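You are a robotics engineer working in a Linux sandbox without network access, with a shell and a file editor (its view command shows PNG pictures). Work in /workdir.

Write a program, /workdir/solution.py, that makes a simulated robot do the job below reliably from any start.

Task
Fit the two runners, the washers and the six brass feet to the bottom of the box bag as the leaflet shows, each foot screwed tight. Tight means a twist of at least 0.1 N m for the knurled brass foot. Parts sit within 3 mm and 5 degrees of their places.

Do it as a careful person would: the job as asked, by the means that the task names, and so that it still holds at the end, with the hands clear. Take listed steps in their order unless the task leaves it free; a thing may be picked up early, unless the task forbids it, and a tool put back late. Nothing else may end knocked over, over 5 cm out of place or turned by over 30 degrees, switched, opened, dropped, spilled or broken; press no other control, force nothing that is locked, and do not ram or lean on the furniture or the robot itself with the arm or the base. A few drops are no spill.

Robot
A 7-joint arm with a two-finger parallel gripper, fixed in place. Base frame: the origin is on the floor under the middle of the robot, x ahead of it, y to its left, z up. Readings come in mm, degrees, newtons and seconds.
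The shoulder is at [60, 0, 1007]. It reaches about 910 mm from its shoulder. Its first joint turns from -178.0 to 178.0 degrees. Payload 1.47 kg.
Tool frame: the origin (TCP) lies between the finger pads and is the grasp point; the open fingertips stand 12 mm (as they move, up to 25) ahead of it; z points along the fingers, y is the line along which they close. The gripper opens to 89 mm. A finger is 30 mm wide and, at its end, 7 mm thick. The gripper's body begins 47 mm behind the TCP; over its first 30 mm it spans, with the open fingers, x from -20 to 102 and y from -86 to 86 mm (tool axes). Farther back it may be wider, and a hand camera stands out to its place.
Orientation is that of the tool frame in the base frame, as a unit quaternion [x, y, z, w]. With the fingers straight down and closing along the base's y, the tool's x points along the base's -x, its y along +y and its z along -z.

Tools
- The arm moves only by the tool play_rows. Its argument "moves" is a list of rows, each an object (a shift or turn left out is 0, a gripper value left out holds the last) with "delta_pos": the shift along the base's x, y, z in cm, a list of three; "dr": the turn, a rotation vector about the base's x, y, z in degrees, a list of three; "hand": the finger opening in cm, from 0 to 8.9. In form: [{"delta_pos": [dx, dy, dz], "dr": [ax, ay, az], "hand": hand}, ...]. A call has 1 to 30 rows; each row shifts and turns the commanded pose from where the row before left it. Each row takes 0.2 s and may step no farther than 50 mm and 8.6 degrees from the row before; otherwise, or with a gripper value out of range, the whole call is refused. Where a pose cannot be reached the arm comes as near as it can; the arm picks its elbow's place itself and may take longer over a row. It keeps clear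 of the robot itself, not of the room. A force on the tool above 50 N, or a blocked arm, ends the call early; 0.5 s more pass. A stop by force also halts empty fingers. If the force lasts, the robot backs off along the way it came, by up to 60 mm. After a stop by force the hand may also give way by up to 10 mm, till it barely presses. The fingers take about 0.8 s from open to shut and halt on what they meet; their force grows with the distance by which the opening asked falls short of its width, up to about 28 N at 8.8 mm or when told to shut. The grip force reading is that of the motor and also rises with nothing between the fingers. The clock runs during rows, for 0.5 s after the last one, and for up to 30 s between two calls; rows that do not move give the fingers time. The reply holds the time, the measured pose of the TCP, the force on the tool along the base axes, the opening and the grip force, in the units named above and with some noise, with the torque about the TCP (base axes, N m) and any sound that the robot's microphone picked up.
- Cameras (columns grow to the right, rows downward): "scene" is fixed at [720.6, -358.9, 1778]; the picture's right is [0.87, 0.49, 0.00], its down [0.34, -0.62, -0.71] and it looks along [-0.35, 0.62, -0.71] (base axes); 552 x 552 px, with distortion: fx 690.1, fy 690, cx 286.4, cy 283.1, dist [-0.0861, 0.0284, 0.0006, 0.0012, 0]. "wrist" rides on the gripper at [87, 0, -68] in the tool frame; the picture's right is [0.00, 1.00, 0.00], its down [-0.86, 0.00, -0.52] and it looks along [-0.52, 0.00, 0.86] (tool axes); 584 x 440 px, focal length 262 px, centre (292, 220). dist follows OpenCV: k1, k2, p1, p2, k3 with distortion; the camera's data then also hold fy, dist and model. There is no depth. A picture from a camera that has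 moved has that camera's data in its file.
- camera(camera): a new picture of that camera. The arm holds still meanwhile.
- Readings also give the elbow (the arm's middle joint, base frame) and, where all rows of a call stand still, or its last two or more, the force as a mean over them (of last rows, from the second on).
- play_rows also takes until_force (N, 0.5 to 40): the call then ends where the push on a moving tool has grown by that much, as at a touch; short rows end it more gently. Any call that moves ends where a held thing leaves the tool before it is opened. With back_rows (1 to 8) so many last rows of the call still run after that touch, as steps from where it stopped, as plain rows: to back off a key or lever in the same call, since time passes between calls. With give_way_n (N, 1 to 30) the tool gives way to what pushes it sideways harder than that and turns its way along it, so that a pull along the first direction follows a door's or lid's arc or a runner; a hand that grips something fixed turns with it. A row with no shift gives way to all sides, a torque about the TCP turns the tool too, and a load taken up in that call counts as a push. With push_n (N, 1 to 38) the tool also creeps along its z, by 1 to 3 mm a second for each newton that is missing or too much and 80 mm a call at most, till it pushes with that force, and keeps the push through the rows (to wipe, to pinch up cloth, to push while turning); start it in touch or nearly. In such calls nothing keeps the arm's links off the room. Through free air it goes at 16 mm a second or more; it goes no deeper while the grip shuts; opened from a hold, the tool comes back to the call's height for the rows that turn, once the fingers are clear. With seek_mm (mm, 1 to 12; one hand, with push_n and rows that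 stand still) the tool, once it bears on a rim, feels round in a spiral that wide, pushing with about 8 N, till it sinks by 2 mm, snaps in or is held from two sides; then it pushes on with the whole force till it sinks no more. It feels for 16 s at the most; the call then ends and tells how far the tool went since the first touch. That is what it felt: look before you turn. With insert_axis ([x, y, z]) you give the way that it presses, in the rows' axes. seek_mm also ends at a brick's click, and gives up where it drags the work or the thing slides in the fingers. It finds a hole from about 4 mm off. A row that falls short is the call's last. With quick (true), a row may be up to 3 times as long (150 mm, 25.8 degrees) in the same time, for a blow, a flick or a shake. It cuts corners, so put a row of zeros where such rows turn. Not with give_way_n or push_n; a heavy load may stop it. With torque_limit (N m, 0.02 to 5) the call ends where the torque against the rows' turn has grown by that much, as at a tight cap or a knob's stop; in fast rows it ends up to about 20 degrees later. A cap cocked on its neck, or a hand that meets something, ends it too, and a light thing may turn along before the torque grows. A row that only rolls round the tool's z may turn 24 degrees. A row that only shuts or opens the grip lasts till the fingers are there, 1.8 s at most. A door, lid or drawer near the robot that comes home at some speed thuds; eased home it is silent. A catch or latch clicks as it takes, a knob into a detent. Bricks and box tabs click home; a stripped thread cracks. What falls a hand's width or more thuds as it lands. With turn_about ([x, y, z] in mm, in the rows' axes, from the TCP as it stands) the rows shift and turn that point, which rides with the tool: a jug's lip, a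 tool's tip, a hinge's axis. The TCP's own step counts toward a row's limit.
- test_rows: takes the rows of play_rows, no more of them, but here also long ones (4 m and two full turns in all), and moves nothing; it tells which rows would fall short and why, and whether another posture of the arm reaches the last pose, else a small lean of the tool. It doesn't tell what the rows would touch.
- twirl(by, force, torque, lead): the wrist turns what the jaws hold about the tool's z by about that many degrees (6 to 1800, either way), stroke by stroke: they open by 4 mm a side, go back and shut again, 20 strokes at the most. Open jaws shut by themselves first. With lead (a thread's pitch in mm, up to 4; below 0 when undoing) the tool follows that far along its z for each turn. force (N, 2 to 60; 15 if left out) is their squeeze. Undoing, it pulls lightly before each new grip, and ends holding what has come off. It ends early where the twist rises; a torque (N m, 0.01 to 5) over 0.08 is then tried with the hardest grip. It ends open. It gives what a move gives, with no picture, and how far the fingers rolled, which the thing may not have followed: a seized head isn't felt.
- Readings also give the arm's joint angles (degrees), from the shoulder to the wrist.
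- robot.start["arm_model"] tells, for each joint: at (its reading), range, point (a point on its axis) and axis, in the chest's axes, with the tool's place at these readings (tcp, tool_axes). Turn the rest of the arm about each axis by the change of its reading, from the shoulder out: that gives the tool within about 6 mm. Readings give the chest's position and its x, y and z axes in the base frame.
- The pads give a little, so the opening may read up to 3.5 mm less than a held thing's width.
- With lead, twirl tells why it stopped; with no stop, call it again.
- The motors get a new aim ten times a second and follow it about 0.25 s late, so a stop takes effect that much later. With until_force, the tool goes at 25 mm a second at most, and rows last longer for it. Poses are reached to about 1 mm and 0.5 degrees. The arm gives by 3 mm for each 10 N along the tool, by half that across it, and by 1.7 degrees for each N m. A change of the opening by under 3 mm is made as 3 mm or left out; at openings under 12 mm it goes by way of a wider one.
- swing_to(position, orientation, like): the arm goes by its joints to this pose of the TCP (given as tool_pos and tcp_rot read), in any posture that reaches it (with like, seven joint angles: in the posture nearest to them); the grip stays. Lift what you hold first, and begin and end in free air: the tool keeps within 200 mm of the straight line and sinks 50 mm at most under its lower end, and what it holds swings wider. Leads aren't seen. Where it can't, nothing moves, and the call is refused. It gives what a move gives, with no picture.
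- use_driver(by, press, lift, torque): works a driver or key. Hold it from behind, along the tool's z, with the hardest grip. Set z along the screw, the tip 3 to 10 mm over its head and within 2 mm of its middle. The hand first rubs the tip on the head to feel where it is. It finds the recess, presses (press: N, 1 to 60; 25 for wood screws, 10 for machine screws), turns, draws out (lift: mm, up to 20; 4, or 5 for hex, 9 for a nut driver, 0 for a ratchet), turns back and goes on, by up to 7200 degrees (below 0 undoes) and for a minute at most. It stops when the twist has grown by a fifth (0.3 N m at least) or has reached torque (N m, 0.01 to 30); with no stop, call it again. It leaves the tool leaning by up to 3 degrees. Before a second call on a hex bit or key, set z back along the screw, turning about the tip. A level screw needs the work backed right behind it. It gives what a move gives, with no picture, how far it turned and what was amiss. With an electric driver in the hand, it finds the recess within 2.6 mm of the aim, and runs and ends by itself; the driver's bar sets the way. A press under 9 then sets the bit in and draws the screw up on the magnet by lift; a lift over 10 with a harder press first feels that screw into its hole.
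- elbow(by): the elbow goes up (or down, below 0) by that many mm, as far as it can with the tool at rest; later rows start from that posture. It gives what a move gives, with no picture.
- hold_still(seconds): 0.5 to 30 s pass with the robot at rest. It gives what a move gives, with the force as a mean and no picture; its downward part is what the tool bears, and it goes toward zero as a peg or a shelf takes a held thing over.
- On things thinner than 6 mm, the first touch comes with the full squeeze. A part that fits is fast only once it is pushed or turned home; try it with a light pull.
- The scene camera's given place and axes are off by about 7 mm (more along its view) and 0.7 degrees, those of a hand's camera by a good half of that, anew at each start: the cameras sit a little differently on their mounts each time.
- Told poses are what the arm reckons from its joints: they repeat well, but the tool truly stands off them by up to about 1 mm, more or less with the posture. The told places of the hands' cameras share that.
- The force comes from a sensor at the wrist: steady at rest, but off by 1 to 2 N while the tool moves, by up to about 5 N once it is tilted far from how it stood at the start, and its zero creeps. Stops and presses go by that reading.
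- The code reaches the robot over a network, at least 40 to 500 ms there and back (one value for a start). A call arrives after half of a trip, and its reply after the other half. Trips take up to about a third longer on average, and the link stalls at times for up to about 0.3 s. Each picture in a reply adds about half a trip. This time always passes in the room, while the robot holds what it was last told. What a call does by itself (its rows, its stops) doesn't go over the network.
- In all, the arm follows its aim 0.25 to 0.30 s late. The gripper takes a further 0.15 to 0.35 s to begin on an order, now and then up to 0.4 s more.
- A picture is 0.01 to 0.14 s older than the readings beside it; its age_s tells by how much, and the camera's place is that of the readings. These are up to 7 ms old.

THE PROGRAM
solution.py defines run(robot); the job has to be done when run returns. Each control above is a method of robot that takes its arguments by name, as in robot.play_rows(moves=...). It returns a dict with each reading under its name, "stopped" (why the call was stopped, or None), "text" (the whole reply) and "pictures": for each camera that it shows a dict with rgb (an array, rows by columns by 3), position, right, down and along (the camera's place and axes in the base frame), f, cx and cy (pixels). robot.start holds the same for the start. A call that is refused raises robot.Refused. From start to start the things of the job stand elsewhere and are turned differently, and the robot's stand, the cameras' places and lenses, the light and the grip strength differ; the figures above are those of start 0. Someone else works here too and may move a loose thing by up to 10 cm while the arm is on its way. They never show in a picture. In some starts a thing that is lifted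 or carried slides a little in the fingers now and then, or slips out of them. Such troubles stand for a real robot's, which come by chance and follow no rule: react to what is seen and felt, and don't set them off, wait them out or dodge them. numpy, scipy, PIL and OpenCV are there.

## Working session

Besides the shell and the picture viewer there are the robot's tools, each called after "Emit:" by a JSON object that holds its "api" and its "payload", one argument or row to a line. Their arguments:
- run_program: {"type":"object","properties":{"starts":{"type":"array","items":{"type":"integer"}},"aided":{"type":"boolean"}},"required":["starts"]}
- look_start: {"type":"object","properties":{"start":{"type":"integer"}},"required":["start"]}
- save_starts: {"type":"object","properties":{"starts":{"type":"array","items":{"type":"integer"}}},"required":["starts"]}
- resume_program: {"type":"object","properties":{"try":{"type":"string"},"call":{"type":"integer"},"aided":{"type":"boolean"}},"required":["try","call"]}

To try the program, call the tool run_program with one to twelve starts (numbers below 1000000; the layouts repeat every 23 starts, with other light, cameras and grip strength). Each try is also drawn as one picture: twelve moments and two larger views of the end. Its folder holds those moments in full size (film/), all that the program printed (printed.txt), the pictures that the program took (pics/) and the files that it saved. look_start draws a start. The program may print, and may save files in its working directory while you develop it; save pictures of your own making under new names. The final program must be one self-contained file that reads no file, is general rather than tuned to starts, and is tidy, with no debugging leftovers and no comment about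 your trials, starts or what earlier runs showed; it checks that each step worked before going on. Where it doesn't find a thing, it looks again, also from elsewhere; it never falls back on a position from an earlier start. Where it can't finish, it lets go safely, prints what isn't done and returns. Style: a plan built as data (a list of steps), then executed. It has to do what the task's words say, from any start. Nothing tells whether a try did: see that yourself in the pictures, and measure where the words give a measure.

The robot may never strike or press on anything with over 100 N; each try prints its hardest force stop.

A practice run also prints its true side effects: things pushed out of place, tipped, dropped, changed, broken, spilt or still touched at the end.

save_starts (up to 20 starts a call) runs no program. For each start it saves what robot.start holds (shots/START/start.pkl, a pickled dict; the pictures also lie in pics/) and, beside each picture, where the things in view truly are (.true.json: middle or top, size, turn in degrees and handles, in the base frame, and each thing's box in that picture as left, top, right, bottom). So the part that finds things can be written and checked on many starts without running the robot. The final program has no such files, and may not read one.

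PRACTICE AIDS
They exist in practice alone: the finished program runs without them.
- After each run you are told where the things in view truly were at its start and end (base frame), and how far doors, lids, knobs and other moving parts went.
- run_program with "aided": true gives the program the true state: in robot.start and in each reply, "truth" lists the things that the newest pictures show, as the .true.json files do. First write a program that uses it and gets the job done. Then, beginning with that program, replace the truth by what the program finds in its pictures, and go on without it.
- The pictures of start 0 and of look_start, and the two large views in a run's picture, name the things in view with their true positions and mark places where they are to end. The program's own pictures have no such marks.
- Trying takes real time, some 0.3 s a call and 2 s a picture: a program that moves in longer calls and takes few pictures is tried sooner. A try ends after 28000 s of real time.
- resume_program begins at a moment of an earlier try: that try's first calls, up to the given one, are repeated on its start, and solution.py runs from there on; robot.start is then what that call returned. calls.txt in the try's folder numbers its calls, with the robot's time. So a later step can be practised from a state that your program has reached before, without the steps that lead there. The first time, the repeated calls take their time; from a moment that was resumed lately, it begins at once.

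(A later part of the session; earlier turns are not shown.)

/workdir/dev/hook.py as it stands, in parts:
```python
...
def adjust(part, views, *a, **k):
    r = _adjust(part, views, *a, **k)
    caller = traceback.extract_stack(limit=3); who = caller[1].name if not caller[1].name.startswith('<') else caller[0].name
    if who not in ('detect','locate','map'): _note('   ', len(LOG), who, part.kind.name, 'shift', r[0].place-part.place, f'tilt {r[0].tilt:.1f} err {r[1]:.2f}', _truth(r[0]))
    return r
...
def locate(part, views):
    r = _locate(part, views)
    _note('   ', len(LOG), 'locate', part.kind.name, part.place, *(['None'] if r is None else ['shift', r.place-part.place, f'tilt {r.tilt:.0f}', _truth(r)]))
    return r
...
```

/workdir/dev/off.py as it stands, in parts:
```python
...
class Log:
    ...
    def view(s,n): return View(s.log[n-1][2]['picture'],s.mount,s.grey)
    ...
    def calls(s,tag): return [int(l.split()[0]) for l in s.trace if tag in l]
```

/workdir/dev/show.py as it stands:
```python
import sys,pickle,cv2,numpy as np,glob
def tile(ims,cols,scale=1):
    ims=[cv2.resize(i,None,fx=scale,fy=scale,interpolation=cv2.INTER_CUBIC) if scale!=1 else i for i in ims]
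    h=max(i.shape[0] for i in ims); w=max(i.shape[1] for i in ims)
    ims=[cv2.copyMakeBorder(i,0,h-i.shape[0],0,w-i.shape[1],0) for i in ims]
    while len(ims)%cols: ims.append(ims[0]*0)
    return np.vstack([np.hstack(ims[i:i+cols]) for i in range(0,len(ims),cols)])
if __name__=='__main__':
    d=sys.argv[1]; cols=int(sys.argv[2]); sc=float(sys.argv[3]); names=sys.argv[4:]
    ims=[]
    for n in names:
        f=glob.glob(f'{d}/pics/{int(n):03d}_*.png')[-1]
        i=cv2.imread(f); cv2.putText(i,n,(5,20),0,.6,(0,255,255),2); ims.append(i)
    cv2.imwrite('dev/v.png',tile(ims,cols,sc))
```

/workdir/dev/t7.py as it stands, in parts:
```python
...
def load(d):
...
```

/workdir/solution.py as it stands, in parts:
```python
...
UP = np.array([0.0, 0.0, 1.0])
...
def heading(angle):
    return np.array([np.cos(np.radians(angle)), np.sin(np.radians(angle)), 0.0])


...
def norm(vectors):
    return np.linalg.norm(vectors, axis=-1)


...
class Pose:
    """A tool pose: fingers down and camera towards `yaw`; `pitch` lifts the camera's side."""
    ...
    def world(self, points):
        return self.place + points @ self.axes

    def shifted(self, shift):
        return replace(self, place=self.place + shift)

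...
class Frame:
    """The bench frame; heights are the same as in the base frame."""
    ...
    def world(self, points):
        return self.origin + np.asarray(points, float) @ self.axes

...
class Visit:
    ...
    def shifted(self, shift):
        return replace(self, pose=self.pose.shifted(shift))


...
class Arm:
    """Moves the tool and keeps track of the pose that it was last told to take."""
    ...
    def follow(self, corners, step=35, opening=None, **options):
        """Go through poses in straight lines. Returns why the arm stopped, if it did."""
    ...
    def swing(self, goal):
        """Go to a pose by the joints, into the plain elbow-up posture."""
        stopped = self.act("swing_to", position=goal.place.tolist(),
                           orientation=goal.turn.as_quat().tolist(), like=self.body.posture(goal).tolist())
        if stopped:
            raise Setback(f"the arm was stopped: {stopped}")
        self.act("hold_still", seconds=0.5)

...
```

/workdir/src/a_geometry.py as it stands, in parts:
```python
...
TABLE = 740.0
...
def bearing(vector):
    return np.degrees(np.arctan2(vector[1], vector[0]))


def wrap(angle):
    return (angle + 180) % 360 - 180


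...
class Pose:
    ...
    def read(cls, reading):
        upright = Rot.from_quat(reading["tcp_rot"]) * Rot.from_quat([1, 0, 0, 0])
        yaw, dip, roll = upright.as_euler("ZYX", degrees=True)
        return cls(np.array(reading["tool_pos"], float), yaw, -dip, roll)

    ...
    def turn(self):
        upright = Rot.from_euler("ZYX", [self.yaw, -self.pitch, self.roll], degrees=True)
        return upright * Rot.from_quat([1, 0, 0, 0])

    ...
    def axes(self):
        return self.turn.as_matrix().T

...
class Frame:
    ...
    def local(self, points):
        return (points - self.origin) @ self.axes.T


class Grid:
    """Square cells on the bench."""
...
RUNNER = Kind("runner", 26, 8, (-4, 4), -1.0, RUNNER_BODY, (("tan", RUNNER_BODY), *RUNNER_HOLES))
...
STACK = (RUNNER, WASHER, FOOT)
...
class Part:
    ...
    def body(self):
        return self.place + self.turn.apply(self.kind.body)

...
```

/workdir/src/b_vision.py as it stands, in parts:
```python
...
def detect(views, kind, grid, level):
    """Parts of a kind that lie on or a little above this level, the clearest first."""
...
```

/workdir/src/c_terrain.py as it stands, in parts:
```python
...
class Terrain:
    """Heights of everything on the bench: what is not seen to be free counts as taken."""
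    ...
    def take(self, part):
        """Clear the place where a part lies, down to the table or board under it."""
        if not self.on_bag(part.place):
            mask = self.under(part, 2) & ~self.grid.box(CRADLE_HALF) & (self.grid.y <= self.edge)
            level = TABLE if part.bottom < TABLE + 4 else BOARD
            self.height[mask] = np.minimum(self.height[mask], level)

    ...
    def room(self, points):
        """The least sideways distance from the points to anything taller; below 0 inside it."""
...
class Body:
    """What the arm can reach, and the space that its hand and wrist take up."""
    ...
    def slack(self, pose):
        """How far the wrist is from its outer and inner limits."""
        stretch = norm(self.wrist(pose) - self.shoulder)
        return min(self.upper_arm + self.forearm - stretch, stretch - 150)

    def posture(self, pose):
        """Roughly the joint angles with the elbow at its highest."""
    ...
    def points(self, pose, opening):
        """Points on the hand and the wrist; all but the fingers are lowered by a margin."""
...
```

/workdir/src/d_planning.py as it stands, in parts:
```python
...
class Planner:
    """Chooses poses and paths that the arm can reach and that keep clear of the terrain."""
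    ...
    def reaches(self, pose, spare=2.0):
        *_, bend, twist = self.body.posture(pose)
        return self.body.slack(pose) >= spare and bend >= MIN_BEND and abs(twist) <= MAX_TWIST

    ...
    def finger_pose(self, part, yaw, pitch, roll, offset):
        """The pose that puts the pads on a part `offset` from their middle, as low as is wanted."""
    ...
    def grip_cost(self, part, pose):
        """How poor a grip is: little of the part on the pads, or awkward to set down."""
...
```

Emit:
{"api": "run_program", "payload": {
  "starts": [11,13,17,2],
  "aided": true
}}

```text
start 11: the program ran to its end; ended at 1897 s after 407 calls; force stops 0; side effects: none; picture: runs/019_start11/film.png
truly, at the start (base frame, mm): tan leather runner middle [454.0, 181.0, 759.0], turned -84.0 degrees; tan leather runner middle [509.0, 187.0, 759.0], turned -84.0 degrees; black washer middle [549.0, 370.0, 758.0], turned -90.0 degrees; black washer middle [609.0, 370.0, 758.0], turned -90.0 degrees; black washer middle [669.0, 370.0, 758.0], turned -90.0 degrees; black washer middle [503.0, -43.0, 758.0], turned -98.0 degrees; black washer middle [562.0, -52.0, 758.0], turned -98.0 degrees; black washer middle [622.0, -60.0, 758.0], turned -98.0 degrees; knurled brass foot middle [590.0, 319.0, 747.0], turned 2.0 degrees; knurled brass foot middle [436.0, 388.0, 747.0], turned -107.0 degrees; knurled brass foot middle [747.0, 404.0, 747.0], turned 163.0 degrees; knurled brass foot middle [754.0, -61.0, 747.0], turned -31.0 degrees; knurled brass foot middle [679.0, 12.0, 747.0], turned -162.0 degrees; knurled brass foot middle [702.0, -37.0, 747.0], turned -96.0 degrees; red tint bottle middle [484.0, -194.0, 782.0], turned -94.0 degrees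; brown polish jar middle [484.0, -272.0, 766.0], turned -95.0 degrees
truly, at the end (base frame, mm): tan leather runner middle [690.0, 174.0, 867.0], turned -90.0 degrees; tan leather runner middle [616.0, 174.0, 867.0], turned -90.0 degrees; black washer middle [616.0, 259.0, 873.0], turned -87.0 degrees; black washer middle [616.0, 89.0, 873.0], turned -98.0 degrees; black washer middle [690.0, 174.0, 873.0], turned -86.0 degrees; black washer middle [690.0, 89.0, 873.0], turned -95.0 degrees; black washer middle [616.0, 174.0, 873.0], turned -81.0 degrees; knurled brass foot middle [616.0, 89.0, 882.0], turned -173.0 degrees; knurled brass foot middle [690.0, 174.0, 882.0], turned -133.0 degrees; knurled brass foot middle [616.0, 259.0, 882.0], turned 136.0 degrees; knurled brass foot middle [616.0, 174.0, 882.0], turned -43.0 degrees; knurled brass foot middle [690.0, 89.0, 882.0], turned -86.0 degrees; upturned box bag middle [650.0, 174.0, 816.0], turned -90.0 degrees; runner rest middle [482.0, 184.0, 747.0], turned -84.0 degrees; fittings board middle [608.0, 397.0, 751.0], turned -90.0 degrees; fittings board middle [558.0, -78.0, 751.0], turned -98.0 degrees
lay the near runner: the runner does not go on its stud
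screw on the near right foot: the fingers met something 7 mm above the foot
The job is done.

start 13: the program ran to its end; ended at 1436 s after 359 calls; force stops 0; side effects: feet foot3 is still touched; picture: runs/019_start13/film.png
truly, at the start (base frame, mm): tan leather runner middle [234.0, 332.0, 759.0], turned -36.0 degrees; tan leather runner middle [267.0, 377.0, 759.0], turned -36.0 degrees; black washer middle [162.0, 544.0, 758.0], turned -45.0 degrees; black washer middle [204.0, 586.0, 758.0], turned -45.0 degrees; black washer middle [247.0, 629.0, 758.0], turned -45.0 degrees; black washer middle [458.0, 296.0, 758.0], turned -69.0 degrees; black washer middle [514.0, 317.0, 758.0], turned -69.0 degrees; black washer middle [570.0, 339.0, 758.0], turned -69.0 degrees; knurled brass foot middle [292.0, 674.0, 747.0], turned -44.0 degrees; knurled brass foot middle [92.0, 528.0, 747.0], turned -97.0 degrees; knurled brass foot middle [215.0, 539.0, 747.0], turned 50.0 degrees; knurled brass foot middle [542.0, 229.0, 749.0], turned 30.0 degrees; knurled brass foot middle [590.0, 441.0, 747.0], turned 22.0 degrees; knurled brass foot middle [423.0, 163.0, 747.0], turned -120.0 degrees; runner rest middle [251.0, 355.0, 747.0], turned -36.0 degrees; fittings board middle [185.0, 605.0, 751.0], turned -45.0 degrees
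truly, at the end (base frame, mm): tan leather runner middle [399.0, 507.0, 867.0], turned -45.0 degrees; tan leather runner middle [347.0, 454.0, 867.0], turned -45.0 degrees; black washer middle [399.0, 507.0, 873.0], turned -58.0 degrees; black washer middle [339.0, 567.0, 873.0], turned -59.0 degrees; black washer middle [458.0, 446.0, 873.0], turned -78.0 degrees; black washer middle [287.0, 515.0, 873.0], turned -58.0 degrees; black washer middle [407.0, 394.0, 873.0], turned -55.0 degrees; black washer middle [346.0, 454.0, 873.0], turned -44.0 degrees; knurled brass foot middle [286.0, 514.0, 882.0], turned -100.0 degrees; knurled brass foot middle [339.0, 566.0, 882.0], turned -131.0 degrees; knurled brass foot middle [346.0, 454.0, 882.0], turned -9.0 degrees; knurled brass foot middle [351.0, 502.0, 920.0], turned 46.0 degrees; knurled brass foot middle [399.0, 506.0, 882.0], turned -90.0 degrees; upturned box bag middle [371.0, 478.0, 816.0], turned -45.0 degrees; leaflet middle [484.0, 680.0, 873.0], turned -41.0 degrees; runner rest middle [251.0, 355.0, 747.0], turned -36.0 degrees
screw on the near right foot: there is nowhere to set the foot down
screw on the near right foot: there is nowhere to set the foot down
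screw on the near right foot: there is nowhere to set the foot down
screw on the near right foot: there is nowhere to set the foot down
screw on the near right foot: there is nowhere to set the foot down
screw on the near right foot: there is nowhere to set the foot down
withdraw the hand: there is nowhere to set the foot down
withdraw the hand: there is nowhere to set the foot down
withdraw the hand: there is nowhere to set the foot down
withdraw the hand: there is nowhere to set the foot down
withdraw the hand: there is nowhere to set the foot down
withdraw the hand: there is nowhere to set the foot down
Not done: screw on the near right foot; withdraw the hand

start 17: the program ran to its end; ended at 302 s after 177 calls; force stops 0; side effects: none; picture: runs/019_start17/film.png
truly, at the start (base frame, mm): tan leather runner middle [294.0, 373.0, 759.0], turned -49.0 degrees; tan leather runner middle [336.0, 410.0, 759.0], turned -49.0 degrees; black washer middle [223.0, 573.0, 758.0], turned -29.0 degrees; black washer middle [252.0, 626.0, 758.0], turned -29.0 degrees; black washer middle [281.0, 678.0, 758.0], turned -29.0 degrees; black washer middle [462.0, 250.0, 758.0], turned -47.0 degrees; black washer middle [506.0, 291.0, 758.0], turned -47.0 degrees; black washer middle [550.0, 332.0, 758.0], turned -47.0 degrees; knurled brass foot middle [189.0, 495.0, 747.0], turned 5.0 degrees; knurled brass foot middle [269.0, 779.0, 747.0], turned -105.0 degrees; knurled brass foot middle [437.0, 314.0, 747.0], turned 152.0 degrees; knurled brass foot middle [517.0, 159.0, 747.0], turned 30.0 degrees; knurled brass foot middle [626.0, 301.0, 750.0], turned 144.0 degrees; red tint bottle middle [550.0, 135.0, 782.0], turned -49.0 degrees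; black tint bottle middle [606.0, 190.0, 782.0], turned -25.0 degrees; fittings board middle [524.0, 271.0, 751.0], turned -47.0 degrees
truly, at the end (base frame, mm): tan leather runner middle [436.0, 542.0, 867.0], turned -45.0 degrees; tan leather runner middle [336.0, 410.0, 759.0], turned -49.0 degrees; black washer middle [223.0, 573.0, 758.0], turned -29.0 degrees; black washer middle [252.0, 626.0, 758.0], turned -29.0 degrees; black washer middle [281.0, 678.0, 758.0], turned -29.0 degrees; black washer middle [462.0, 250.0, 758.0], turned -47.0 degrees; black washer middle [506.0, 291.0, 758.0], turned -47.0 degrees; black washer middle [550.0, 332.0, 758.0], turned -47.0 degrees; knurled brass foot middle [189.0, 495.0, 747.0], turned 5.0 degrees; knurled brass foot middle [269.0, 779.0, 747.0], turned -105.0 degrees; knurled brass foot middle [437.0, 314.0, 747.0], turned 152.0 degrees; knurled brass foot middle [517.0, 159.0, 747.0], turned 30.0 degrees; knurled brass foot middle [626.0, 301.0, 750.0], turned 144.0 degrees; upturned box bag middle [407.0, 514.0, 816.0], turned -45.0 degrees; runner rest middle [315.0, 392.0, 747.0], turned -49.0 degrees; fittings board middle [228.0, 639.0, 751.0], turned -29.0 degrees
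lay the near runner: the runner cannot be reached where it lies
lay the near runner: the runner cannot be reached where it lies
lay the near runner: the runner cannot be reached where it lies
lay the near runner: the runner cannot be reached where it lies
lay the near runner: the runner cannot be reached where it lies
lay the near runner: the runner cannot be reached where it lies
Not done: lay the near runner; put on the far left washer; put on the far middle washer; put on the far right washer; put on the near left washer; put on the near middle washer; put on the near right washer; screw on the far left foot; screw on the far middle foot; screw on the far right foot; screw on the near left foot; screw on the near middle foot; screw on the near right foot

start 2: the program ran to its end; ended at 1762 s after 505 calls; force stops 0; side effects: none; picture: runs/019_start2/film.png
truly, at the start (base frame, mm): tan leather runner middle [453.0, 206.0, 759.0], turned -103.0 degrees; tan leather runner middle [507.0, 193.0, 759.0], turned -103.0 degrees; black washer middle [526.0, 369.0, 758.0], turned -80.0 degrees; black washer middle [585.0, 379.0, 758.0], turned -80.0 degrees; black washer middle [644.0, 390.0, 758.0], turned -80.0 degrees; black washer middle [549.0, -20.0, 758.0], turned -90.0 degrees; black washer middle [609.0, -20.0, 758.0], turned -90.0 degrees; black washer middle [669.0, -20.0, 758.0], turned -90.0 degrees; knurled brass foot middle [702.0, 400.0, 747.0], turned 27.0 degrees; knurled brass foot middle [793.0, 361.0, 747.0], turned 52.0 degrees; knurled brass foot middle [481.0, -102.0, 747.0], turned -20.0 degrees; knurled brass foot middle [533.0, 52.0, 747.0], turned -130.0 degrees; knurled brass foot middle [550.0, -134.0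, 747.0], turned -46.0 degrees; runner rest middle [480.0, 200.0, 747.0], turned -103.0 degrees; red tint bottle middle [484.0, -194.0, 782.0], turned -94.0 degrees; upturned box bag middle [651.0, 175.0, 816.0], turned -90.0 degrees
truly, at the end (base frame, mm): tan leather runner middle [690.0, 175.0, 867.0], turned -90.0 degrees; tan leather runner middle [616.0, 174.0, 867.0], turned -90.0 degrees; black washer middle [690.0, 91.0, 873.0], turned -108.0 degrees; black washer middle [616.0, 176.0, 873.0], turned -98.0 degrees; black washer middle [616.0, 90.0, 873.0], turned -76.0 degrees; black washer middle [690.0, 175.0, 873.0], turned -75.0 degrees; black washer middle [616.0, 261.0, 873.0], turned -58.0 degrees; knurled brass foot middle [616.0, 175.0, 882.0], turned -160.0 degrees; knurled brass foot middle [616.0, 260.0, 882.0], turned 48.0 degrees; knurled brass foot middle [760.0, 152.0, 747.0], turned -67.0 degrees; knurled brass foot middle [690.0, 175.0, 882.0], turned 28.0 degrees; knurled brass foot middle [690.0, 90.0, 882.0], turned 58.0 degrees; upturned box bag middle [650.0, 175.0, 816.0], turned -90.0 degrees; runner rest middle [480.0, 200.0, 747.0], turned -103.0 degrees; fittings board middle [609.0, -47.0, 751.0], turned -90.0 degrees; fittings board middle [580.0, 406.0, 751.0], turned -80.0 degrees
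screw on the far right foot: the fingers met something 14 mm above the foot
screw on the near right foot: the arm was stopped: stopped in row 13: the force on the tool changed by as much as was asked; the commanded pose now lies on the row's line, as far along as the tool got
screw on the near right foot: the arm was stopped: stopped in row 12: the force on the tool changed by as much as was asked; the commanded pose now lies on the row's line, as far along as the tool got
screw on the near right foot: the foot is not where it was seen
screw on the near right foot: the fingers met something 15 mm above the foot
screw on the near right foot: the arm was stopped: stopped in row 12: the force on the tool changed by as much as was asked; the commanded pose now lies on the row's line, as far along as the tool got
screw on the near right foot: the arm was stopped: stopped in row 14: the force on the tool changed by as much as was asked; the commanded pose now lies on the row's line, as far along as the tool got
Not done: screw on the near right foot
```

```bash
cd /workdir && cat > dev/tr.sh <<'EOF'
#!/bin/sh
# setbacks with context
f=runs/$1/trace.txt
grep -B${2:-4} '!!' $f | cut -c1-${3:-170}
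tail -1 $f
EOF
chmod +x dev/tr.sh; dev/tr.sh 019_start11 7; echo; grep -c . runs/019_start11/trace.txt; grep -E "grasp|map" runs/019_start11/trace.txt | cut -c1-140
```

```text
    59 last_look runner shift [-0.3  0.   0. ] tilt 0.0 err 0.53 true-est [ 0.2 -0.7  0.3] tilt 0
  60 play_rows t140 [506.9 191.4 780.1] F [-0.5  0.1  0.3] g 37.6 J [ 25.   1. -21.  30. -53.] None []
    65 line_up runner shift [ 0.7  0.1 -0.1] tilt 0.1 err 0.95 true-est [-1.2 -0.6  0. ] tilt 7
    65 bag_shift stud shift [0.4 0.2 0. ] tilt 0.0 err 0.64 
    65 bag_shift stud shift [ 0.4 -0.3  0. ] tilt 0.0 err 0.56 
    65 bag_shift stud shift [ 0.2 -0.1  0. ] tilt 0.0 err 0.57 
  67 play_rows t155 [617.1 179.5 905.6] F [-0.1 -0.1  1. ] g 26.8 J [ 19.   2. -10.  66. -65.] stopped in row 11: the force on the tool changed by as much  []
  !! 67 the runner does not go on its stud
--
    338 confirm foot shift [-0.7  0.8  0. ] tilt 0.0 err 0.68 true-est [ 0.1 -1.2  0.5] tilt 0
# 339 screw on the near right foot
    344 locate foot [589.1 317.7 747.6] shift [ 0.3  1.3 -0.2] tilt 0 true-est [ 0.6  0.  -0.4] tilt 0
    grasp [-64.  143.5 747.4] yaw 90 p -2 r -9 room 1 slack 132 [-9.  -0.  23.5] lean -2
  346 play_rows t1586 [581.5 329.6 799.5] F [-0.8  0.8 -0.3] g 31.2 J [ 17.  21. -28.  44. -38.] None []
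    347 last_look foot shift [-0.1  0.8  0. ] tilt 0.0 err 0.45 true-est [ 0.7 -0.7 -0.4] tilt 0
  348 play_rows t1591 [585.8 329.8 777. ] F [-2.5  0.9  0.9] g 31.2 J [ 18.  19. -29.  42. -37.] stopped in row 16: the force on the tool changed by as much  []
  !! 348 the fingers met something 7 mm above the foot
real 3370 calls 407 t 1896.6 {'play_rows': 808, 'camera': 80, 'swing_to': 6, 'hold_still': 3, 'twirl': 2432}

188
    map 28 [2, 7, 6] edge 328. top 862.7 [ 2.   2.7 -3.7  0.6 -0.2 -0. ]
    grasp [-200.3    6.4  758.6] yaw 96 p 0 r 0 room 12 slack 207 [ 0.  0. 20.] lean -0
    grasp [-144.5   12.3  758.7] yaw 96 p -8 r -7 room 12 slack 242 [ 0.   0.  20.4] lean -8
    grasp [ -91.7 -226.5  758. ] yaw 0 p 0 r 0 room 12 slack 220 [ 0.  0. 20.] lean 0
    grasp [ 14.9 195.2 758. ] yaw 30 p 0 r 0 room 12 slack 13 [ 0.  0. 20.] lean 0
    grasp [-151.3 -218.   758. ] yaw 0 p 0 r 0 room 12 slack 219 [ 0.  0. 20.] lean 0
    grasp [-105.   194.9  758. ] yaw 30 p 0 r 0 room 12 slack 112 [ 0.  0. 20.] lean 0
    grasp [ -32.2 -235.1  758. ] yaw 0 p 0 r 0 room 12 slack 160 [ 0.  0. 20.] lean 0
    grasp [-44.6 194.9 758. ] yaw 30 p 0 r 0 room 12 slack 63 [ 0.  0. 20.] lean 0
    grasp [  99.3 -236.1  746.5] yaw 0 p 0 r 0 room 12 slack 29 [ 0.   0.  20.7] lean 0
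    grasp [-218.   213.2  746.1] yaw 45 p 0 r 0 room 12 slack 185 [ 0.   0.  20.7] lean 0
    grasp [  47.3 -212.4  746.1] yaw 0 p 0 r 0 room 12 slack 83 [ 0.   0.  20.7] lean 0
    grasp [ 93.8 229.  745.7] yaw 30 p 22 r 0 room 12 slack 17 [-6.  -0.  23.6] lean 22
    grasp [  0.4 -42.4 869. ] yaw 0 p 0 r 0 room 8 slack 101 [ 0.   0.  20.7] lean 0
    grasp [  25.1 -162.8  745.9] yaw -120 p -10 r 0 room 5 slack 131 [-6.   0.  23.7] lean -10
    grasp [ -1.  -42.  869.4] yaw 0 p 0 r 0 room 7 slack 102 [ 0.   0.  20.7] lean 0
    grasp [-64.  143.5 747.4] yaw 90 p -2 r -9 room 1 slack 132 [-9.  -0.  23.5] lean -2
    map 365 [0, 0, 1] edge 328. top 862.7 [ 2.   2.7 -3.7  0.6 -0.2 -0. ]
    grasp [-64.2 142.9 746.2] yaw -95 p 1 r 11 room 0 slack 139 [ 9.  -0.  24.4] lean 1
    grasp [  1.1  41.7 869.7] yaw 0 p 0 r 0 room 7 slack 77 [ 0.   0.  20.7] lean 0
```

```bash
cd /workdir && grep -E "grasp|map|locate foot" runs/019_start13/trace.txt | cut -c1-150 | tail -16; dev/tr.sh 019_start13 6 | head -12; echo; cut -c1-150 runs/019_start17/trace.txt | head -30
```

```text
    208 locate foot [ 91.7 528.6 746.7] shift [-0.2 -0.3 -0.4] tilt 0 true-est [ 0.5 -0.3  0.7] tilt 0
    grasp [-165.3  233.4  746.3] yaw 30 p 0 r 0 room 8 slack 196 [ 0.   0.  20.7] lean -0
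    233 locate foot [422.6 163.1 747.9] shift [ 0.1 -0.3 -1.3] tilt 0 true-est [0.3 0.2 0.4] tilt 0
    grasp [-189.7 -259.3  746.6] yaw -15 p 0 r 0 room 12 slack 172 [ 0.   0.  20.7] lean 0
    255 locate foot [589.  440.8 747.1] shift [ 0.2 -0.  -0.6] tilt 0 true-est [0.9 0.2 0.5] tilt 0
    grasp [ 124.6 -180.4  746.5] yaw -15 p 0 r 0 room 10 slack 36 [ 0.   0.  20.7] lean -0
    277 locate foot [291.9 673.9 746. ] shift [-0.2 -0.5  0.3] tilt 0 true-est [0.3 0.6 0.7] tilt 0
    grasp [ 78.9 194.4 746.3] yaw 75 p 0 r 0 room 8 slack 13 [ 0.   0.  20.7] lean -0
    299 locate foot [215.  539.1 746.9] shift [ 0.1 -0.2 -0.6] tilt 0 true-est [-0.1  0.1  0.7] tilt 0
    grasp [-70.5 153.5 746.3] yaw 92 p -14 r 0 room 1 slack 133 [ 3.  -0.  22.6] lean -14
    315 locate foot [401.9 449.1 869.3] shift [0.1 0.3 0.1] tilt 0 true-est [ 1.  -0.4  0.7] tilt 0
    grasp [ -1.6 -42.  869.3] yaw 0 p 0 r 0 room 6 slack 143 [ 0.   0.  20.7] lean -0
    337 locate foot [540.7 230.  750.8] shift [ 0.5 -1.2 -2.4] tilt 90 true-est [0.8 0.3 0.6] tilt 87
    grasp [ -59.3 -296.5  748.4] yaw 74 p -7 r 0 room 3 slack 193 [10.  -0.  18.2] lean -97
    353 locate foot [344.5 509.3 870.2] shift [-0.2  0.4  1.4] tilt 90 true-est [0.7 0.3 0.4] tilt 87
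    grasp [  0.3  41.4 871.6] yaw -91 p -12 r 1 room 0 slack 145 [-4.   0.  21.6] lean 78
  346 play_rows t1409 [350.  503.8 888.5] F [0.3 0.7 1.7] g 18.4 J [ 36.  34. -26.  65. -58.] None []
    353 locate foot [344.5 509.3 870.2] shift [-0.2  0.4  1.4] tilt 90 true-est [0.7 0.3 0.4] tilt 87
    grasp [  0.3  41.4 871.6] yaw -91 p -12 r 1 room 0 slack 145 [-4.   0.  21.6] lean 78
  355 play_rows t1428 [353.6 498.4 921. ] F [0.2 0.7 0.2] g 30.1 J [41. 17.  6. 57. 99.] None []
    356 last_look foot shift [ 0.4 -0.4  0. ] tilt 90.0 err 0.27 true-est [0.3 0.7 0.4] tilt 87
  357 play_rows t1432 [350.5 502.9 892.1] F [-0.1  0.4  0.2] g 30.1 J [41. 17.  6. 53. 99.] None []
  !! 359 there is nowhere to set the foot down
  !! 359 there is nowhere to set the foot down
  !! 359 there is nowhere to set the foot down
  !! 359 there is nowhere to set the foot down
  !! 359 there is nowhere to set the foot down
  !! 359 there is nowhere to set the foot down

# 0 find the bag and the parts
  4 swing_to t6 [ 367.3  441.1 1120.1] F [ 0.2 -0.2 -0.3] g 88.7 J [58. -2. -1. 44.  1.] None []
  5 hold_still t7 [ 367.9  440.7 1120.3] F [ 0.2 -0.6 -0.3] g 88.7 J [58. -2. -1. 44.  1.] None []
    map 28 [2, 6, 6] edge 328. top 863. [-0.2 -2.3  4.1 -0.3  0.1  0.2]
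# 28 lay the far runner
  31 swing_to t53 [ 338.4  444.9 1029.7] F [-0.3  0.3 -0.2] g 38.4 J [56.  2. -0. 75.  0.] None []
  32 hold_still t54 [ 338.6  444.6 1029.9] F [-0.2  0.2 -0.1] g 38.4 J [56.  2. -0. 75.  0.] None []
    36 locate runner [293.8 373.1 759.4] shift [ 0.3 -0.2 -0.6] tilt 0 true-est [-0.2  0.1  0.1] tilt 0
    grasp [-182.1  -19.3  758.9] yaw 86 p 0 r 0 room 12 slack 215 [ 0.  0. 20.] lean -0
    39 last_look runner shift [-0.1  0.2  0. ] tilt 0.0 err 0.40 true-est [-0.  -0.1  0.1] tilt 0
  40 play_rows t70 [294.6 373.  778. ] F [-0.7  0.  -0.2] g 38.4 J [ 57.   0.   0.  31. -73.] None []
    45 line_up runner shift [ 0.1 -0.1 -0.1] tilt 0.2 err 0.42 true-est [-0.4  0.4 -0.2] tilt 0
    45 bag_shift stud shift [-0.1  0.2  0. ] tilt 0.0 err 0.22 
    45 bag_shift stud shift [-0.1  0.1  0. ] tilt 0.0 err 0.18 
    45 bag_shift stud shift [ 0.1 -0.3  0. ] tilt 0.0 err 0.19 
  47 play_rows t87 [436.1 541.3 888.2] F [-0.4  0.1  0.3] g 26. J [ 55.   1.  -0.  68. -80.] stopped in row 27: the force on the tool changed by as mu
    50 confirm runner shift [0.1 0.4 0. ] tilt 0.0 err 0.33 true-est [0.5 0.1 0. ] tilt 0
# 51 lay the near runner
    56 locate runner [336.  409.8 759.4] shift [ 0.3 -0.1 -0.4] tilt 0 true-est [-0.3  0.2  0.1] tilt 0
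  !! 56 the runner cannot be reached where it lies
    map 72 [1, 6, 6] edge 328. top 863. [-0.2 -2.3  4.1 -0.3  0.1  0.2]
  77 swing_to t136 [ 338.5  444.7 1030.3] F [-0.3 -0.2 -0.5] g 37.5 J [56.  3. -0. 76.  0.] None []
  78 hold_still t137 [ 338.7  444.5 1029.7] F [-0.6  0.  -0.4] g 37.5 J [56.  3. -0. 76.  0.] None []
    80 locate runner [335.9 409.9 759.4] shift [ 0.3 -0.3 -0.5] tilt 0 true-est [-0.3  0.4  0.1] tilt 0
  !! 80 the runner cannot be reached where it lies
    map 96 [1, 6, 6] edge 328. top 863. [-0.2 -2.3  4.1 -0.3  0.1  0.2]
  101 swing_to t176 [ 338.6  444.4 1028.8] F [-0.3  0.3  0.1] g 38.4 J [56.  3. -0. 75.  0.] None []
  102 hold_still t177 [ 338.6  444.5 1029. ] F [-0.3  0.2  0. ] g 38.4 J [56.  3. -0. 75.  0.] None []
    104 locate runner [335.9 409.8 759.4] shift [ 0.3 -0.1 -0.5] tilt 0 true-est [-0.2  0.3  0.1] tilt 0
  !! 104 the runner cannot be reached where it lies
```

```bash
cd /workdir && sed -n '/!! 67/,/^# .*washer/p' runs/019_start11/trace.txt | cut -c1-130; echo; grep -E -B3 '!!' runs/019_start2/trace.txt | grep -v -E "swing|hold_still|locate|^--" | cut -c1-125;  grep -E "grasp" runs/019_start2/trace.txt | tail -12| cut -c1-140
```

```text
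  !! 67 the runner does not go on its stud
    71 line_up runner shift [0.5 0.2 0.1] tilt 0.2 err 0.79 true-est [-0.4 -0.6 -0.2] tilt 6
    71 bag_shift stud shift [0.6 0.4 0. ] tilt 0.0 err 0.63 
    71 bag_shift stud shift [ 0.7 -0.1  0. ] tilt 0.0 err 0.62 
    71 bag_shift stud shift [0.4 0.1 0. ] tilt 0.0 err 0.53 
  73 play_rows t169 [617.  179.2 888.9] F [-0.1 -0.1  0.2] g 26.8 J [ 19.   2. -10.  63. -65.] stopped in row 26: the force on the
    76 confirm runner shift [0.1 0.1 0. ] tilt 0.0 err 0.56 true-est [ 0.4 -0.6  0.3] tilt 0
# 77 put on the far left washer

  245 play_rows t768 [766.6 150.7 799.4] F [1.5 0.7 0.3] g 30.4 J [  6.  12.  -3.  76. -32.] None []
    246 last_look foot shift [-0.3 -0.9  0. ] tilt 0.0 err 0.32 true-est [0.3 0.6 1.6] tilt 0
  247 play_rows t772 [767.6 152.3 783.8] F [-0.5  0.7  1.2] g 30.4 J [  6.  12.  -3.  73. -33.] stopped in row 12: the force 
  !! 247 the fingers met something 14 mm above the foot
    grasp [106.4 -22.5 745.5] yaw 42 p 5 r 7 room -1 slack 3 [-10.    0.   23.5] lean 5
  369 play_rows t1468 [766. 150. 801.] F [ 5.1  0.5 -2.1] g 30.4 J [  6.  12.  -2.  77. -32.] stopped in row 13: the force on
  !! 369 the arm was stopped: stopped in row 13: the force on the tool changed by as much as was asked; the commanded pose no
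    grasp [106.3 -22.6 745.7] yaw 42 p 5 r 7 room -1 slack 3 [-10.   -0.   23.4] lean 5
  396 play_rows t1528 [766.6 149.3 807.4] F [ 4.3  0.  -2. ] g 29.4 J [  7.   7.   2.  76. -34.] stopped in row 12: the force
  !! 396 the arm was stopped: stopped in row 12: the force on the tool changed by as much as was asked; the commanded pose no
  !! 421 the foot is not where it was seen
  447 play_rows t1632 [768.  149.  799.7] F [0.6 0.3 0.4] g 30.1 J [  6.   8.   3.  74. -35.] None []
    448 last_look foot shift [-0.  -0.2  0. ] tilt 0.0 err 0.40 true-est [-0.2  0.5  1. ] tilt 0
  449 play_rows t1636 [767.1 150.8 784.6] F [0.4 0.6 1.1] g 30.1 J [  6.   8.   3.  73. -35.] stopped in row 12: the force on
  !! 449 the fingers met something 15 mm above the foot
    grasp [106.2 -22.8 746.2] yaw 42 p 5 r 7 room -1 slack 3 [-10.    0.   22.9] lean 5
  476 play_rows t1694 [767.  148.7 809.3] F [2.5 1.2 0. ] g 30.1 J [  7.   7.   2.  76. -34.] stopped in row 12: the force on
  !! 476 the arm was stopped: stopped in row 12: the force on the tool changed by as much as was asked; the commanded pose no
  503 play_rows t1757 [766.5 149.2 798.7] F [3.  0.5 0.1] g 30.1 J [  8.   4.   7.  75. -36.] stopped in row 14: the force on
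  !! 503 the arm was stopped: stopped in row 14: the force on the tool changed by as much as was asked; the commanded pose no
    grasp [-172.6 -277.1  746.4] yaw -30 p 0 r 0 room 9 slack 207 [ 0.   0.  20.7] lean 0
    grasp [106.2 -22.3 745.4] yaw 42 p 5 r 7 room -1 slack 3 [-10.   -0.   23.7] lean 5
    grasp [-103.9 -309.   746.2] yaw -90 p 0 r 0 room 6 slack 217 [ 0.   0.  20.7] lean 0
    grasp [138.6 185.8 747.1] yaw 0 p 30 r 0 room 12 slack 13 [-6.   0.  23.6] lean 30
    grasp [  0.3 -42.4 869.3] yaw 0 p 0 r 0 room 8 slack 101 [ 0.   0.  20.7] lean 0
    grasp [ 47.8 225.3 746.9] yaw 30 p 12 r 0 room 8 slack 23 [ 0.  -0.  22.3] lean 12
    grasp [ -0.2 -42.3 869.2] yaw 0 p 0 r 0 room 8 slack 101 [ 0.   0.  20.7] lean 0
    grasp [106.4 -22.5 745.5] yaw 42 p 5 r 7 room -1 slack 3 [-10.    0.   23.5] lean 5
    grasp [106.3 -22.6 745.7] yaw 42 p 5 r 7 room -1 slack 3 [-10.   -0.   23.4] lean 5
    grasp [106.5 -22.9 746. ] yaw 42 p 6 r 8 room -1 slack 4 [-10.    0.   23.5] lean 6
    grasp [106.2 -22.8 746.2] yaw 42 p 5 r 7 room -1 slack 3 [-10.    0.   22.9] lean 5
    grasp [106.3 -22.7 745.9] yaw 42 p 6 r 8 room -0 slack 3 [-11.    0.   23.5] lean 6
```

```bash
cd /workdir && ls shots | tr '\n' ' ' && cat >> dev/off.py <<'EOF'
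def survey(L, k=0):
    """planner and parts from the k-th survey of a logged run"""
    n=L.calls('    map ')[k] if False else [int(l.split()[1]) for l in L.trace if l.startswith('    map ')][k]
    cams=[i+1 for i,(name,a,r) in enumerate(L.log[:n]) if name=='camera']
    cams=cams[-11:-4] if k==0 else cams[-7:]
    V=[L.view(i) for i in cams]; g=Grid(L.frame,(-300,280),(-440,380),1.5)
    PP=[adjust(p,V,5*np.eye(3))[0] for kind in STACK for p in detect(V,kind,g,TABLE)]
    s=int(L.name.split('start')[1]); body=Body(pickle.load(open(f'shots/{s%23}/start.pkl','rb')))
    return Planner(body,Terrain(V,L.frame,L.top,PP)),PP,V
def why(pl,p,pose,opening):
    pts=pl.body.points(pose,opening); r=np.array([pl.terrain.room(q[None]) for q in pts]); k=r.argmin()
    return f"room {r.min():.1f} at {pl.frame.local(pts[k])} tool {pose.axes@(pts[k]-pose.place)} reach {pl.reaches(pose)} slack {pl.body.slack(pose):.0f} bend {pl.body.posture(pose)[5]:.0f}"
EOF
cat > dev/t31.py <<'EOF'
exec(open('dev/off.py').read())
L=Log('019_start17'); pl,PP,V=survey(L,1); p=[p for p in PP if p.kind is RUNNER][0]; p=locate(p,[L.view(78+1) if L.log[78][0]=='camera' else L.view(80),L.view(80)]) or p
pl.terrain.take(p); print(pl.frame.local(p.place),p.tilt)
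y0=bearing(p.turn.apply([1,0,0]))
for yaw in (y0,y0+180):
  for pitch,roll in ((0,0),(0,-7),(0,-13),(0,-18),(0,7),(0,13),(0,18)):
    pose=pl.finger_pose(p,yaw,pitch,roll,0)
    if (roll<0)==(wrap(yaw-pl.frame.yaw)>0): print(round(wrap(yaw-pl.frame.yaw)),pitch,roll,why(pl,p,pose,38),'grip',pl.grip_cost(p,pose))
cv2.imwrite('dev/v.png',tile([cv2.resize(v.rgb[20:300,100:500,::-1].astype(np.uint8),None,fx=1.5,fy=1.5) for v in (V[0],V[5])],2,1))
EOF
python3 dev/t31.py
```

```text
0 1 10 11 12 13 14 15 16 17 18 19 2 20 21 22 3 4 5 6 7 8 9 [-126.2  -23.   759.3] 0.0
-94 0 0 room -15.1 at [-57.9 -20.6 821.3] tool [ -7. -68. -42.] reach True slack 230 bend 35 grip 1.6650915313221049e-07
-94 0 7 room -6.9 at [-66.1 -20.1 826.9] tool [ -7.  -67.5 -42. ] reach False slack 238 bend 24 grip 2.139132303707129
-94 0 13 room 1.5 at [-74.5 -19.5 835.3] tool [ -7.  -67.1 -42.1] reach False slack 212 bend 15 grip 0.0
-94 0 18 room 13.8 at [-86.8 -18.7 836.3] tool [ -7.  -60.9 -38.5] reach False slack 192 bend 7 grip 2.0
86 0 -7 room -6.9 at [-66.1 -20.1 826.9] tool [  7.   67.5 -42. ] reach False slack 238 bend 24 grip 2.139132303707129
86 0 -13 room 1.5 at [-74.5 -19.5 835.3] tool [  7.   67.1 -42.1] reach False slack 212 bend 15 grip 0.0
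86 0 -18 room 13.8 at [-86.8 -18.7 836.3] tool [  7.   60.9 -38.5] reach False slack 192 bend 7 grip 2.0
```

View /workdir/dev/v.png

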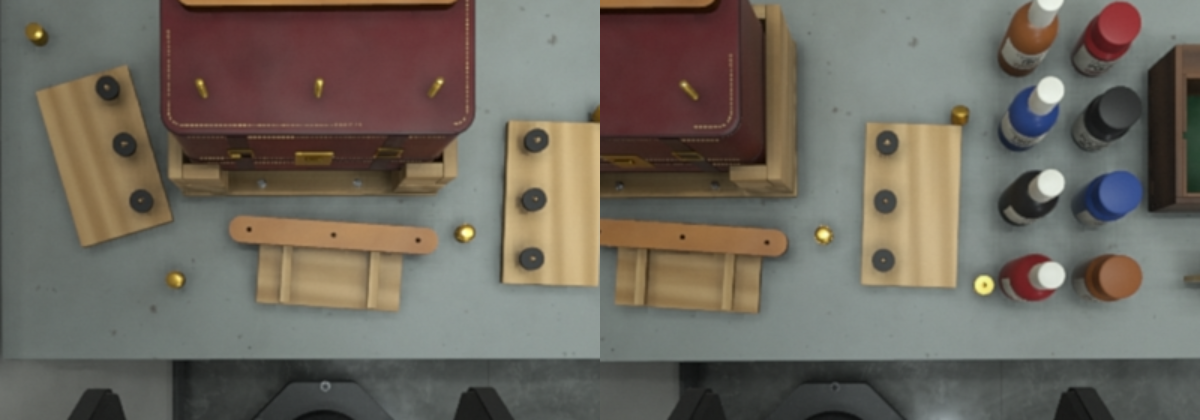

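```bash
cd /workdir && python3 - <<'EOF'
exec(open('dev/off.py').read())
import glob
for s in range(23):
    T={}
    for f in glob.glob(f'shots/{s}/pics/*.true.json')+glob.glob(f'shots/{s}/*.true.json'):
        d=json.load(open(f))
        for o in (d if isinstance(d,list) else d.get('things',[])): T[(o['name'],tuple(o.get('centre',o.get('middle',[0]))))]=o
    bag=[o for o in T.values() if 'bag' in o['name']]
    if s==0: print(bag[0])
    if not bag: continue
    b=bag[0]; yaw=b.get('yaw',b.get('turn',b.get('turned',0)))+90; fr=Frame(np.array(b['centre'])+3*heading(yaw),yaw)
    print(s,round(yaw),[ (fr.local(np.array(o['centre']))[:2].round().tolist()) for o in T.values() if 'leather runner' in o['name']][-1:],end='; ')
L=Log('019_start17'); print(L.frame.origin,L.frame.yaw)
EOF
cat src/[a-z]_*.py > solution.py; cat >> solution.py <<'EOF'

def run(robot):
    arm = Arm(robot); fr = Frame((409.3, 515.9), 45)
    def go(p):
        r = arm.follow([p]); print(np.round(arm.reading['joint angles']), round(arm.reading['t'],1), r, np.round(arm.body.posture(p)[5]), round(norm(arm.pose.place-p.place),1))
    go(arm.aim.shifted(UP*60))
    for yaw, pitch, roll in ((86,0,-13),(86,0,-18),(-94,0,18),(86,-15,-18)):
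        arm.swing(Pose(fr.world([-100,0,1030]),52)); print('--', yaw, pitch, roll)
        p = Pose(fr.world([-130,-23,790]), 45+yaw, pitch, roll)
        for d in (150, 75, 0, 150): go(p.shifted(-p.axes[2]*d))
        go(Pose(fr.world([-37,0,950]),135))
EOF
```

```text
{'name': 'upturned box bag', 'centre': [372.0, 478.0, 816.0], 'size': [236.0, 138.0, 131.0], 'yaw': -45.0, 'tilt': 0, 'foot_top_z': [750.0, 881.0], 'box': [299, 246, 404, 369]}
0 45 [[-136.0, 3.0]]; 2 0 [[-147.0, 18.0]]; 3 45 [[-131.0, 33.0]]; 5 45 [[-125.0, -29.0]]; 9 0 [[-119.0, -23.0]]; 14 45 [[-127.0, -43.0]]; 20 45 [[-146.0, -30.0]]; [409.2 515.3   0. ] 45.013636191595715
```

Emit:
{"api": "resume_program", "payload": {
  "try": "019_start17",
  "call": 51
}}

```text
start 17: the program ran to its end; ended at 157 s after 29 calls; force stops 0; side effects: none; picture: runs/020_start17/film.png
truly, at the start (base frame, mm): tan leather runner middle [294.0, 373.0, 759.0], turned -49.0 degrees; tan leather runner middle [336.0, 410.0, 759.0], turned -49.0 degrees; black washer middle [223.0, 573.0, 758.0], turned -29.0 degrees; black washer middle [252.0, 626.0, 758.0], turned -29.0 degrees; black washer middle [281.0, 678.0, 758.0], turned -29.0 degrees; black washer middle [462.0, 250.0, 758.0], turned -47.0 degrees; black washer middle [506.0, 291.0, 758.0], turned -47.0 degrees; black washer middle [550.0, 332.0, 758.0], turned -47.0 degrees; knurled brass foot middle [189.0, 495.0, 747.0], turned 5.0 degrees; knurled brass foot middle [269.0, 779.0, 747.0], turned -105.0 degrees; knurled brass foot middle [437.0, 314.0, 747.0], turned 152.0 degrees; knurled brass foot middle [517.0, 159.0, 747.0], turned 30.0 degrees; knurled brass foot middle [626.0, 301.0, 750.0], turned 144.0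 degrees; red tint bottle middle [550.0, 135.0, 782.0], turned -49.0 degrees; black tint bottle middle [606.0, 190.0, 782.0], turned -25.0 degrees; fittings board middle [524.0, 271.0, 751.0], turned -47.0 degrees
truly, at the end (base frame, mm): tan leather runner middle [436.0, 542.0, 867.0], turned -45.0 degrees; tan leather runner middle [336.0, 410.0, 759.0], turned -49.0 degrees; black washer middle [223.0, 573.0, 758.0], turned -29.0 degrees; black washer middle [252.0, 626.0, 758.0], turned -29.0 degrees; black washer middle [281.0, 678.0, 758.0], turned -29.0 degrees; black washer middle [506.0, 291.0, 758.0], turned -47.0 degrees; black washer middle [550.0, 332.0, 758.0], turned -47.0 degrees; knurled brass foot middle [189.0, 495.0, 747.0], turned 5.0 degrees; knurled brass foot middle [269.0, 779.0, 747.0], turned -105.0 degrees; knurled brass foot middle [437.0, 314.0, 747.0], turned 152.0 degrees; knurled brass foot middle [626.0, 301.0, 750.0], turned 144.0 degrees; upturned box bag middle [407.0, 514.0, 816.0], turned -45.0 degrees; runner rest middle [315.0, 392.0, 747.0], turned -49.0 degrees; fittings board middle [228.0, 639.0, 751.0], turned -29.0 degrees; leaflet middle [634.0, 676.0, 873.0], turned -40.0 degrees; fittings board middle [524.0, 271.0, 751.0], turned -47.0 degrees
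[ 54.  42.   2.  51.  -1.  87. -80.] 92.8 None 87.0 0.4
-- 86 0 -13
[ 57.  -8.   2. 135.  -5.  41. -69.] 99.8 None 41.0 0.9
[ 56.   3.   2. 137.  -8.  28. -67.] 101.6 None 28.0 0.6
[ 56.  16.   1. 135. -13.  17. -63.] 103.4 None 17.0 0.6
[ 54.  -8.   4. 135.  -6.  41. -69.] 105.6 None 41.0 0.8
[ 56.  23.   1.  89.  -1.  67. -78.] 107.6 None 68.0 0.6
-- 86 0 -18
[ 60. -12.  -1. 142. -11.  34. -63.] 114.5 None 33.0 1.0
[ 58.   0.  -1. 142. -15.  21. -61.] 116.3 None 20.0 0.3
[ 59.  15.  -4. 138. -22.  10. -55.] 118.2 None 9.0 0.7
[ 57. -12.   2. 142. -10.  34. -64.] 120.4 None 33.0 1.4
[ 55.  23.   1.  89.  -0.  67. -78.] 122.6 None 68.0 0.6
-- -94 0 18
[ 50. -13.   9. 142.  -6.  33. 113.] 130.1 None 33.0 1.1
[ 47.   0.  10. 142. -14.  21. 119.] 131.9 None 20.0 0.5
[ 50.  15.   5. 138. -29.  11. 131.] 133.7 None 9.0 0.6
[ 47. -13.  12. 142.  -6.  34. 113.] 135.9 None 33.0 0.3
[ 48.  24.  10.  89.  -4.  68. -76.] 142.1 None 68.0 0.6
-- 86 -15 -18
[ 58.  -5.  12. 133. -28.  47. -45.] 149.0 None 42.0 0.3
[ 55.   5.  10. 134. -39.  36. -38.] 150.8 None 29.0 0.5
[ 58.  17.   2. 132. -49.  27. -30.] 152.6 None 17.0 0.8
[ 60.  -5.  10. 133. -29.  46. -44.] 154.8 None 42.0 0.9
[ 51.  24.   7.  89.  -3.  68. -77.] 156.8 None 68.0 0.4
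```

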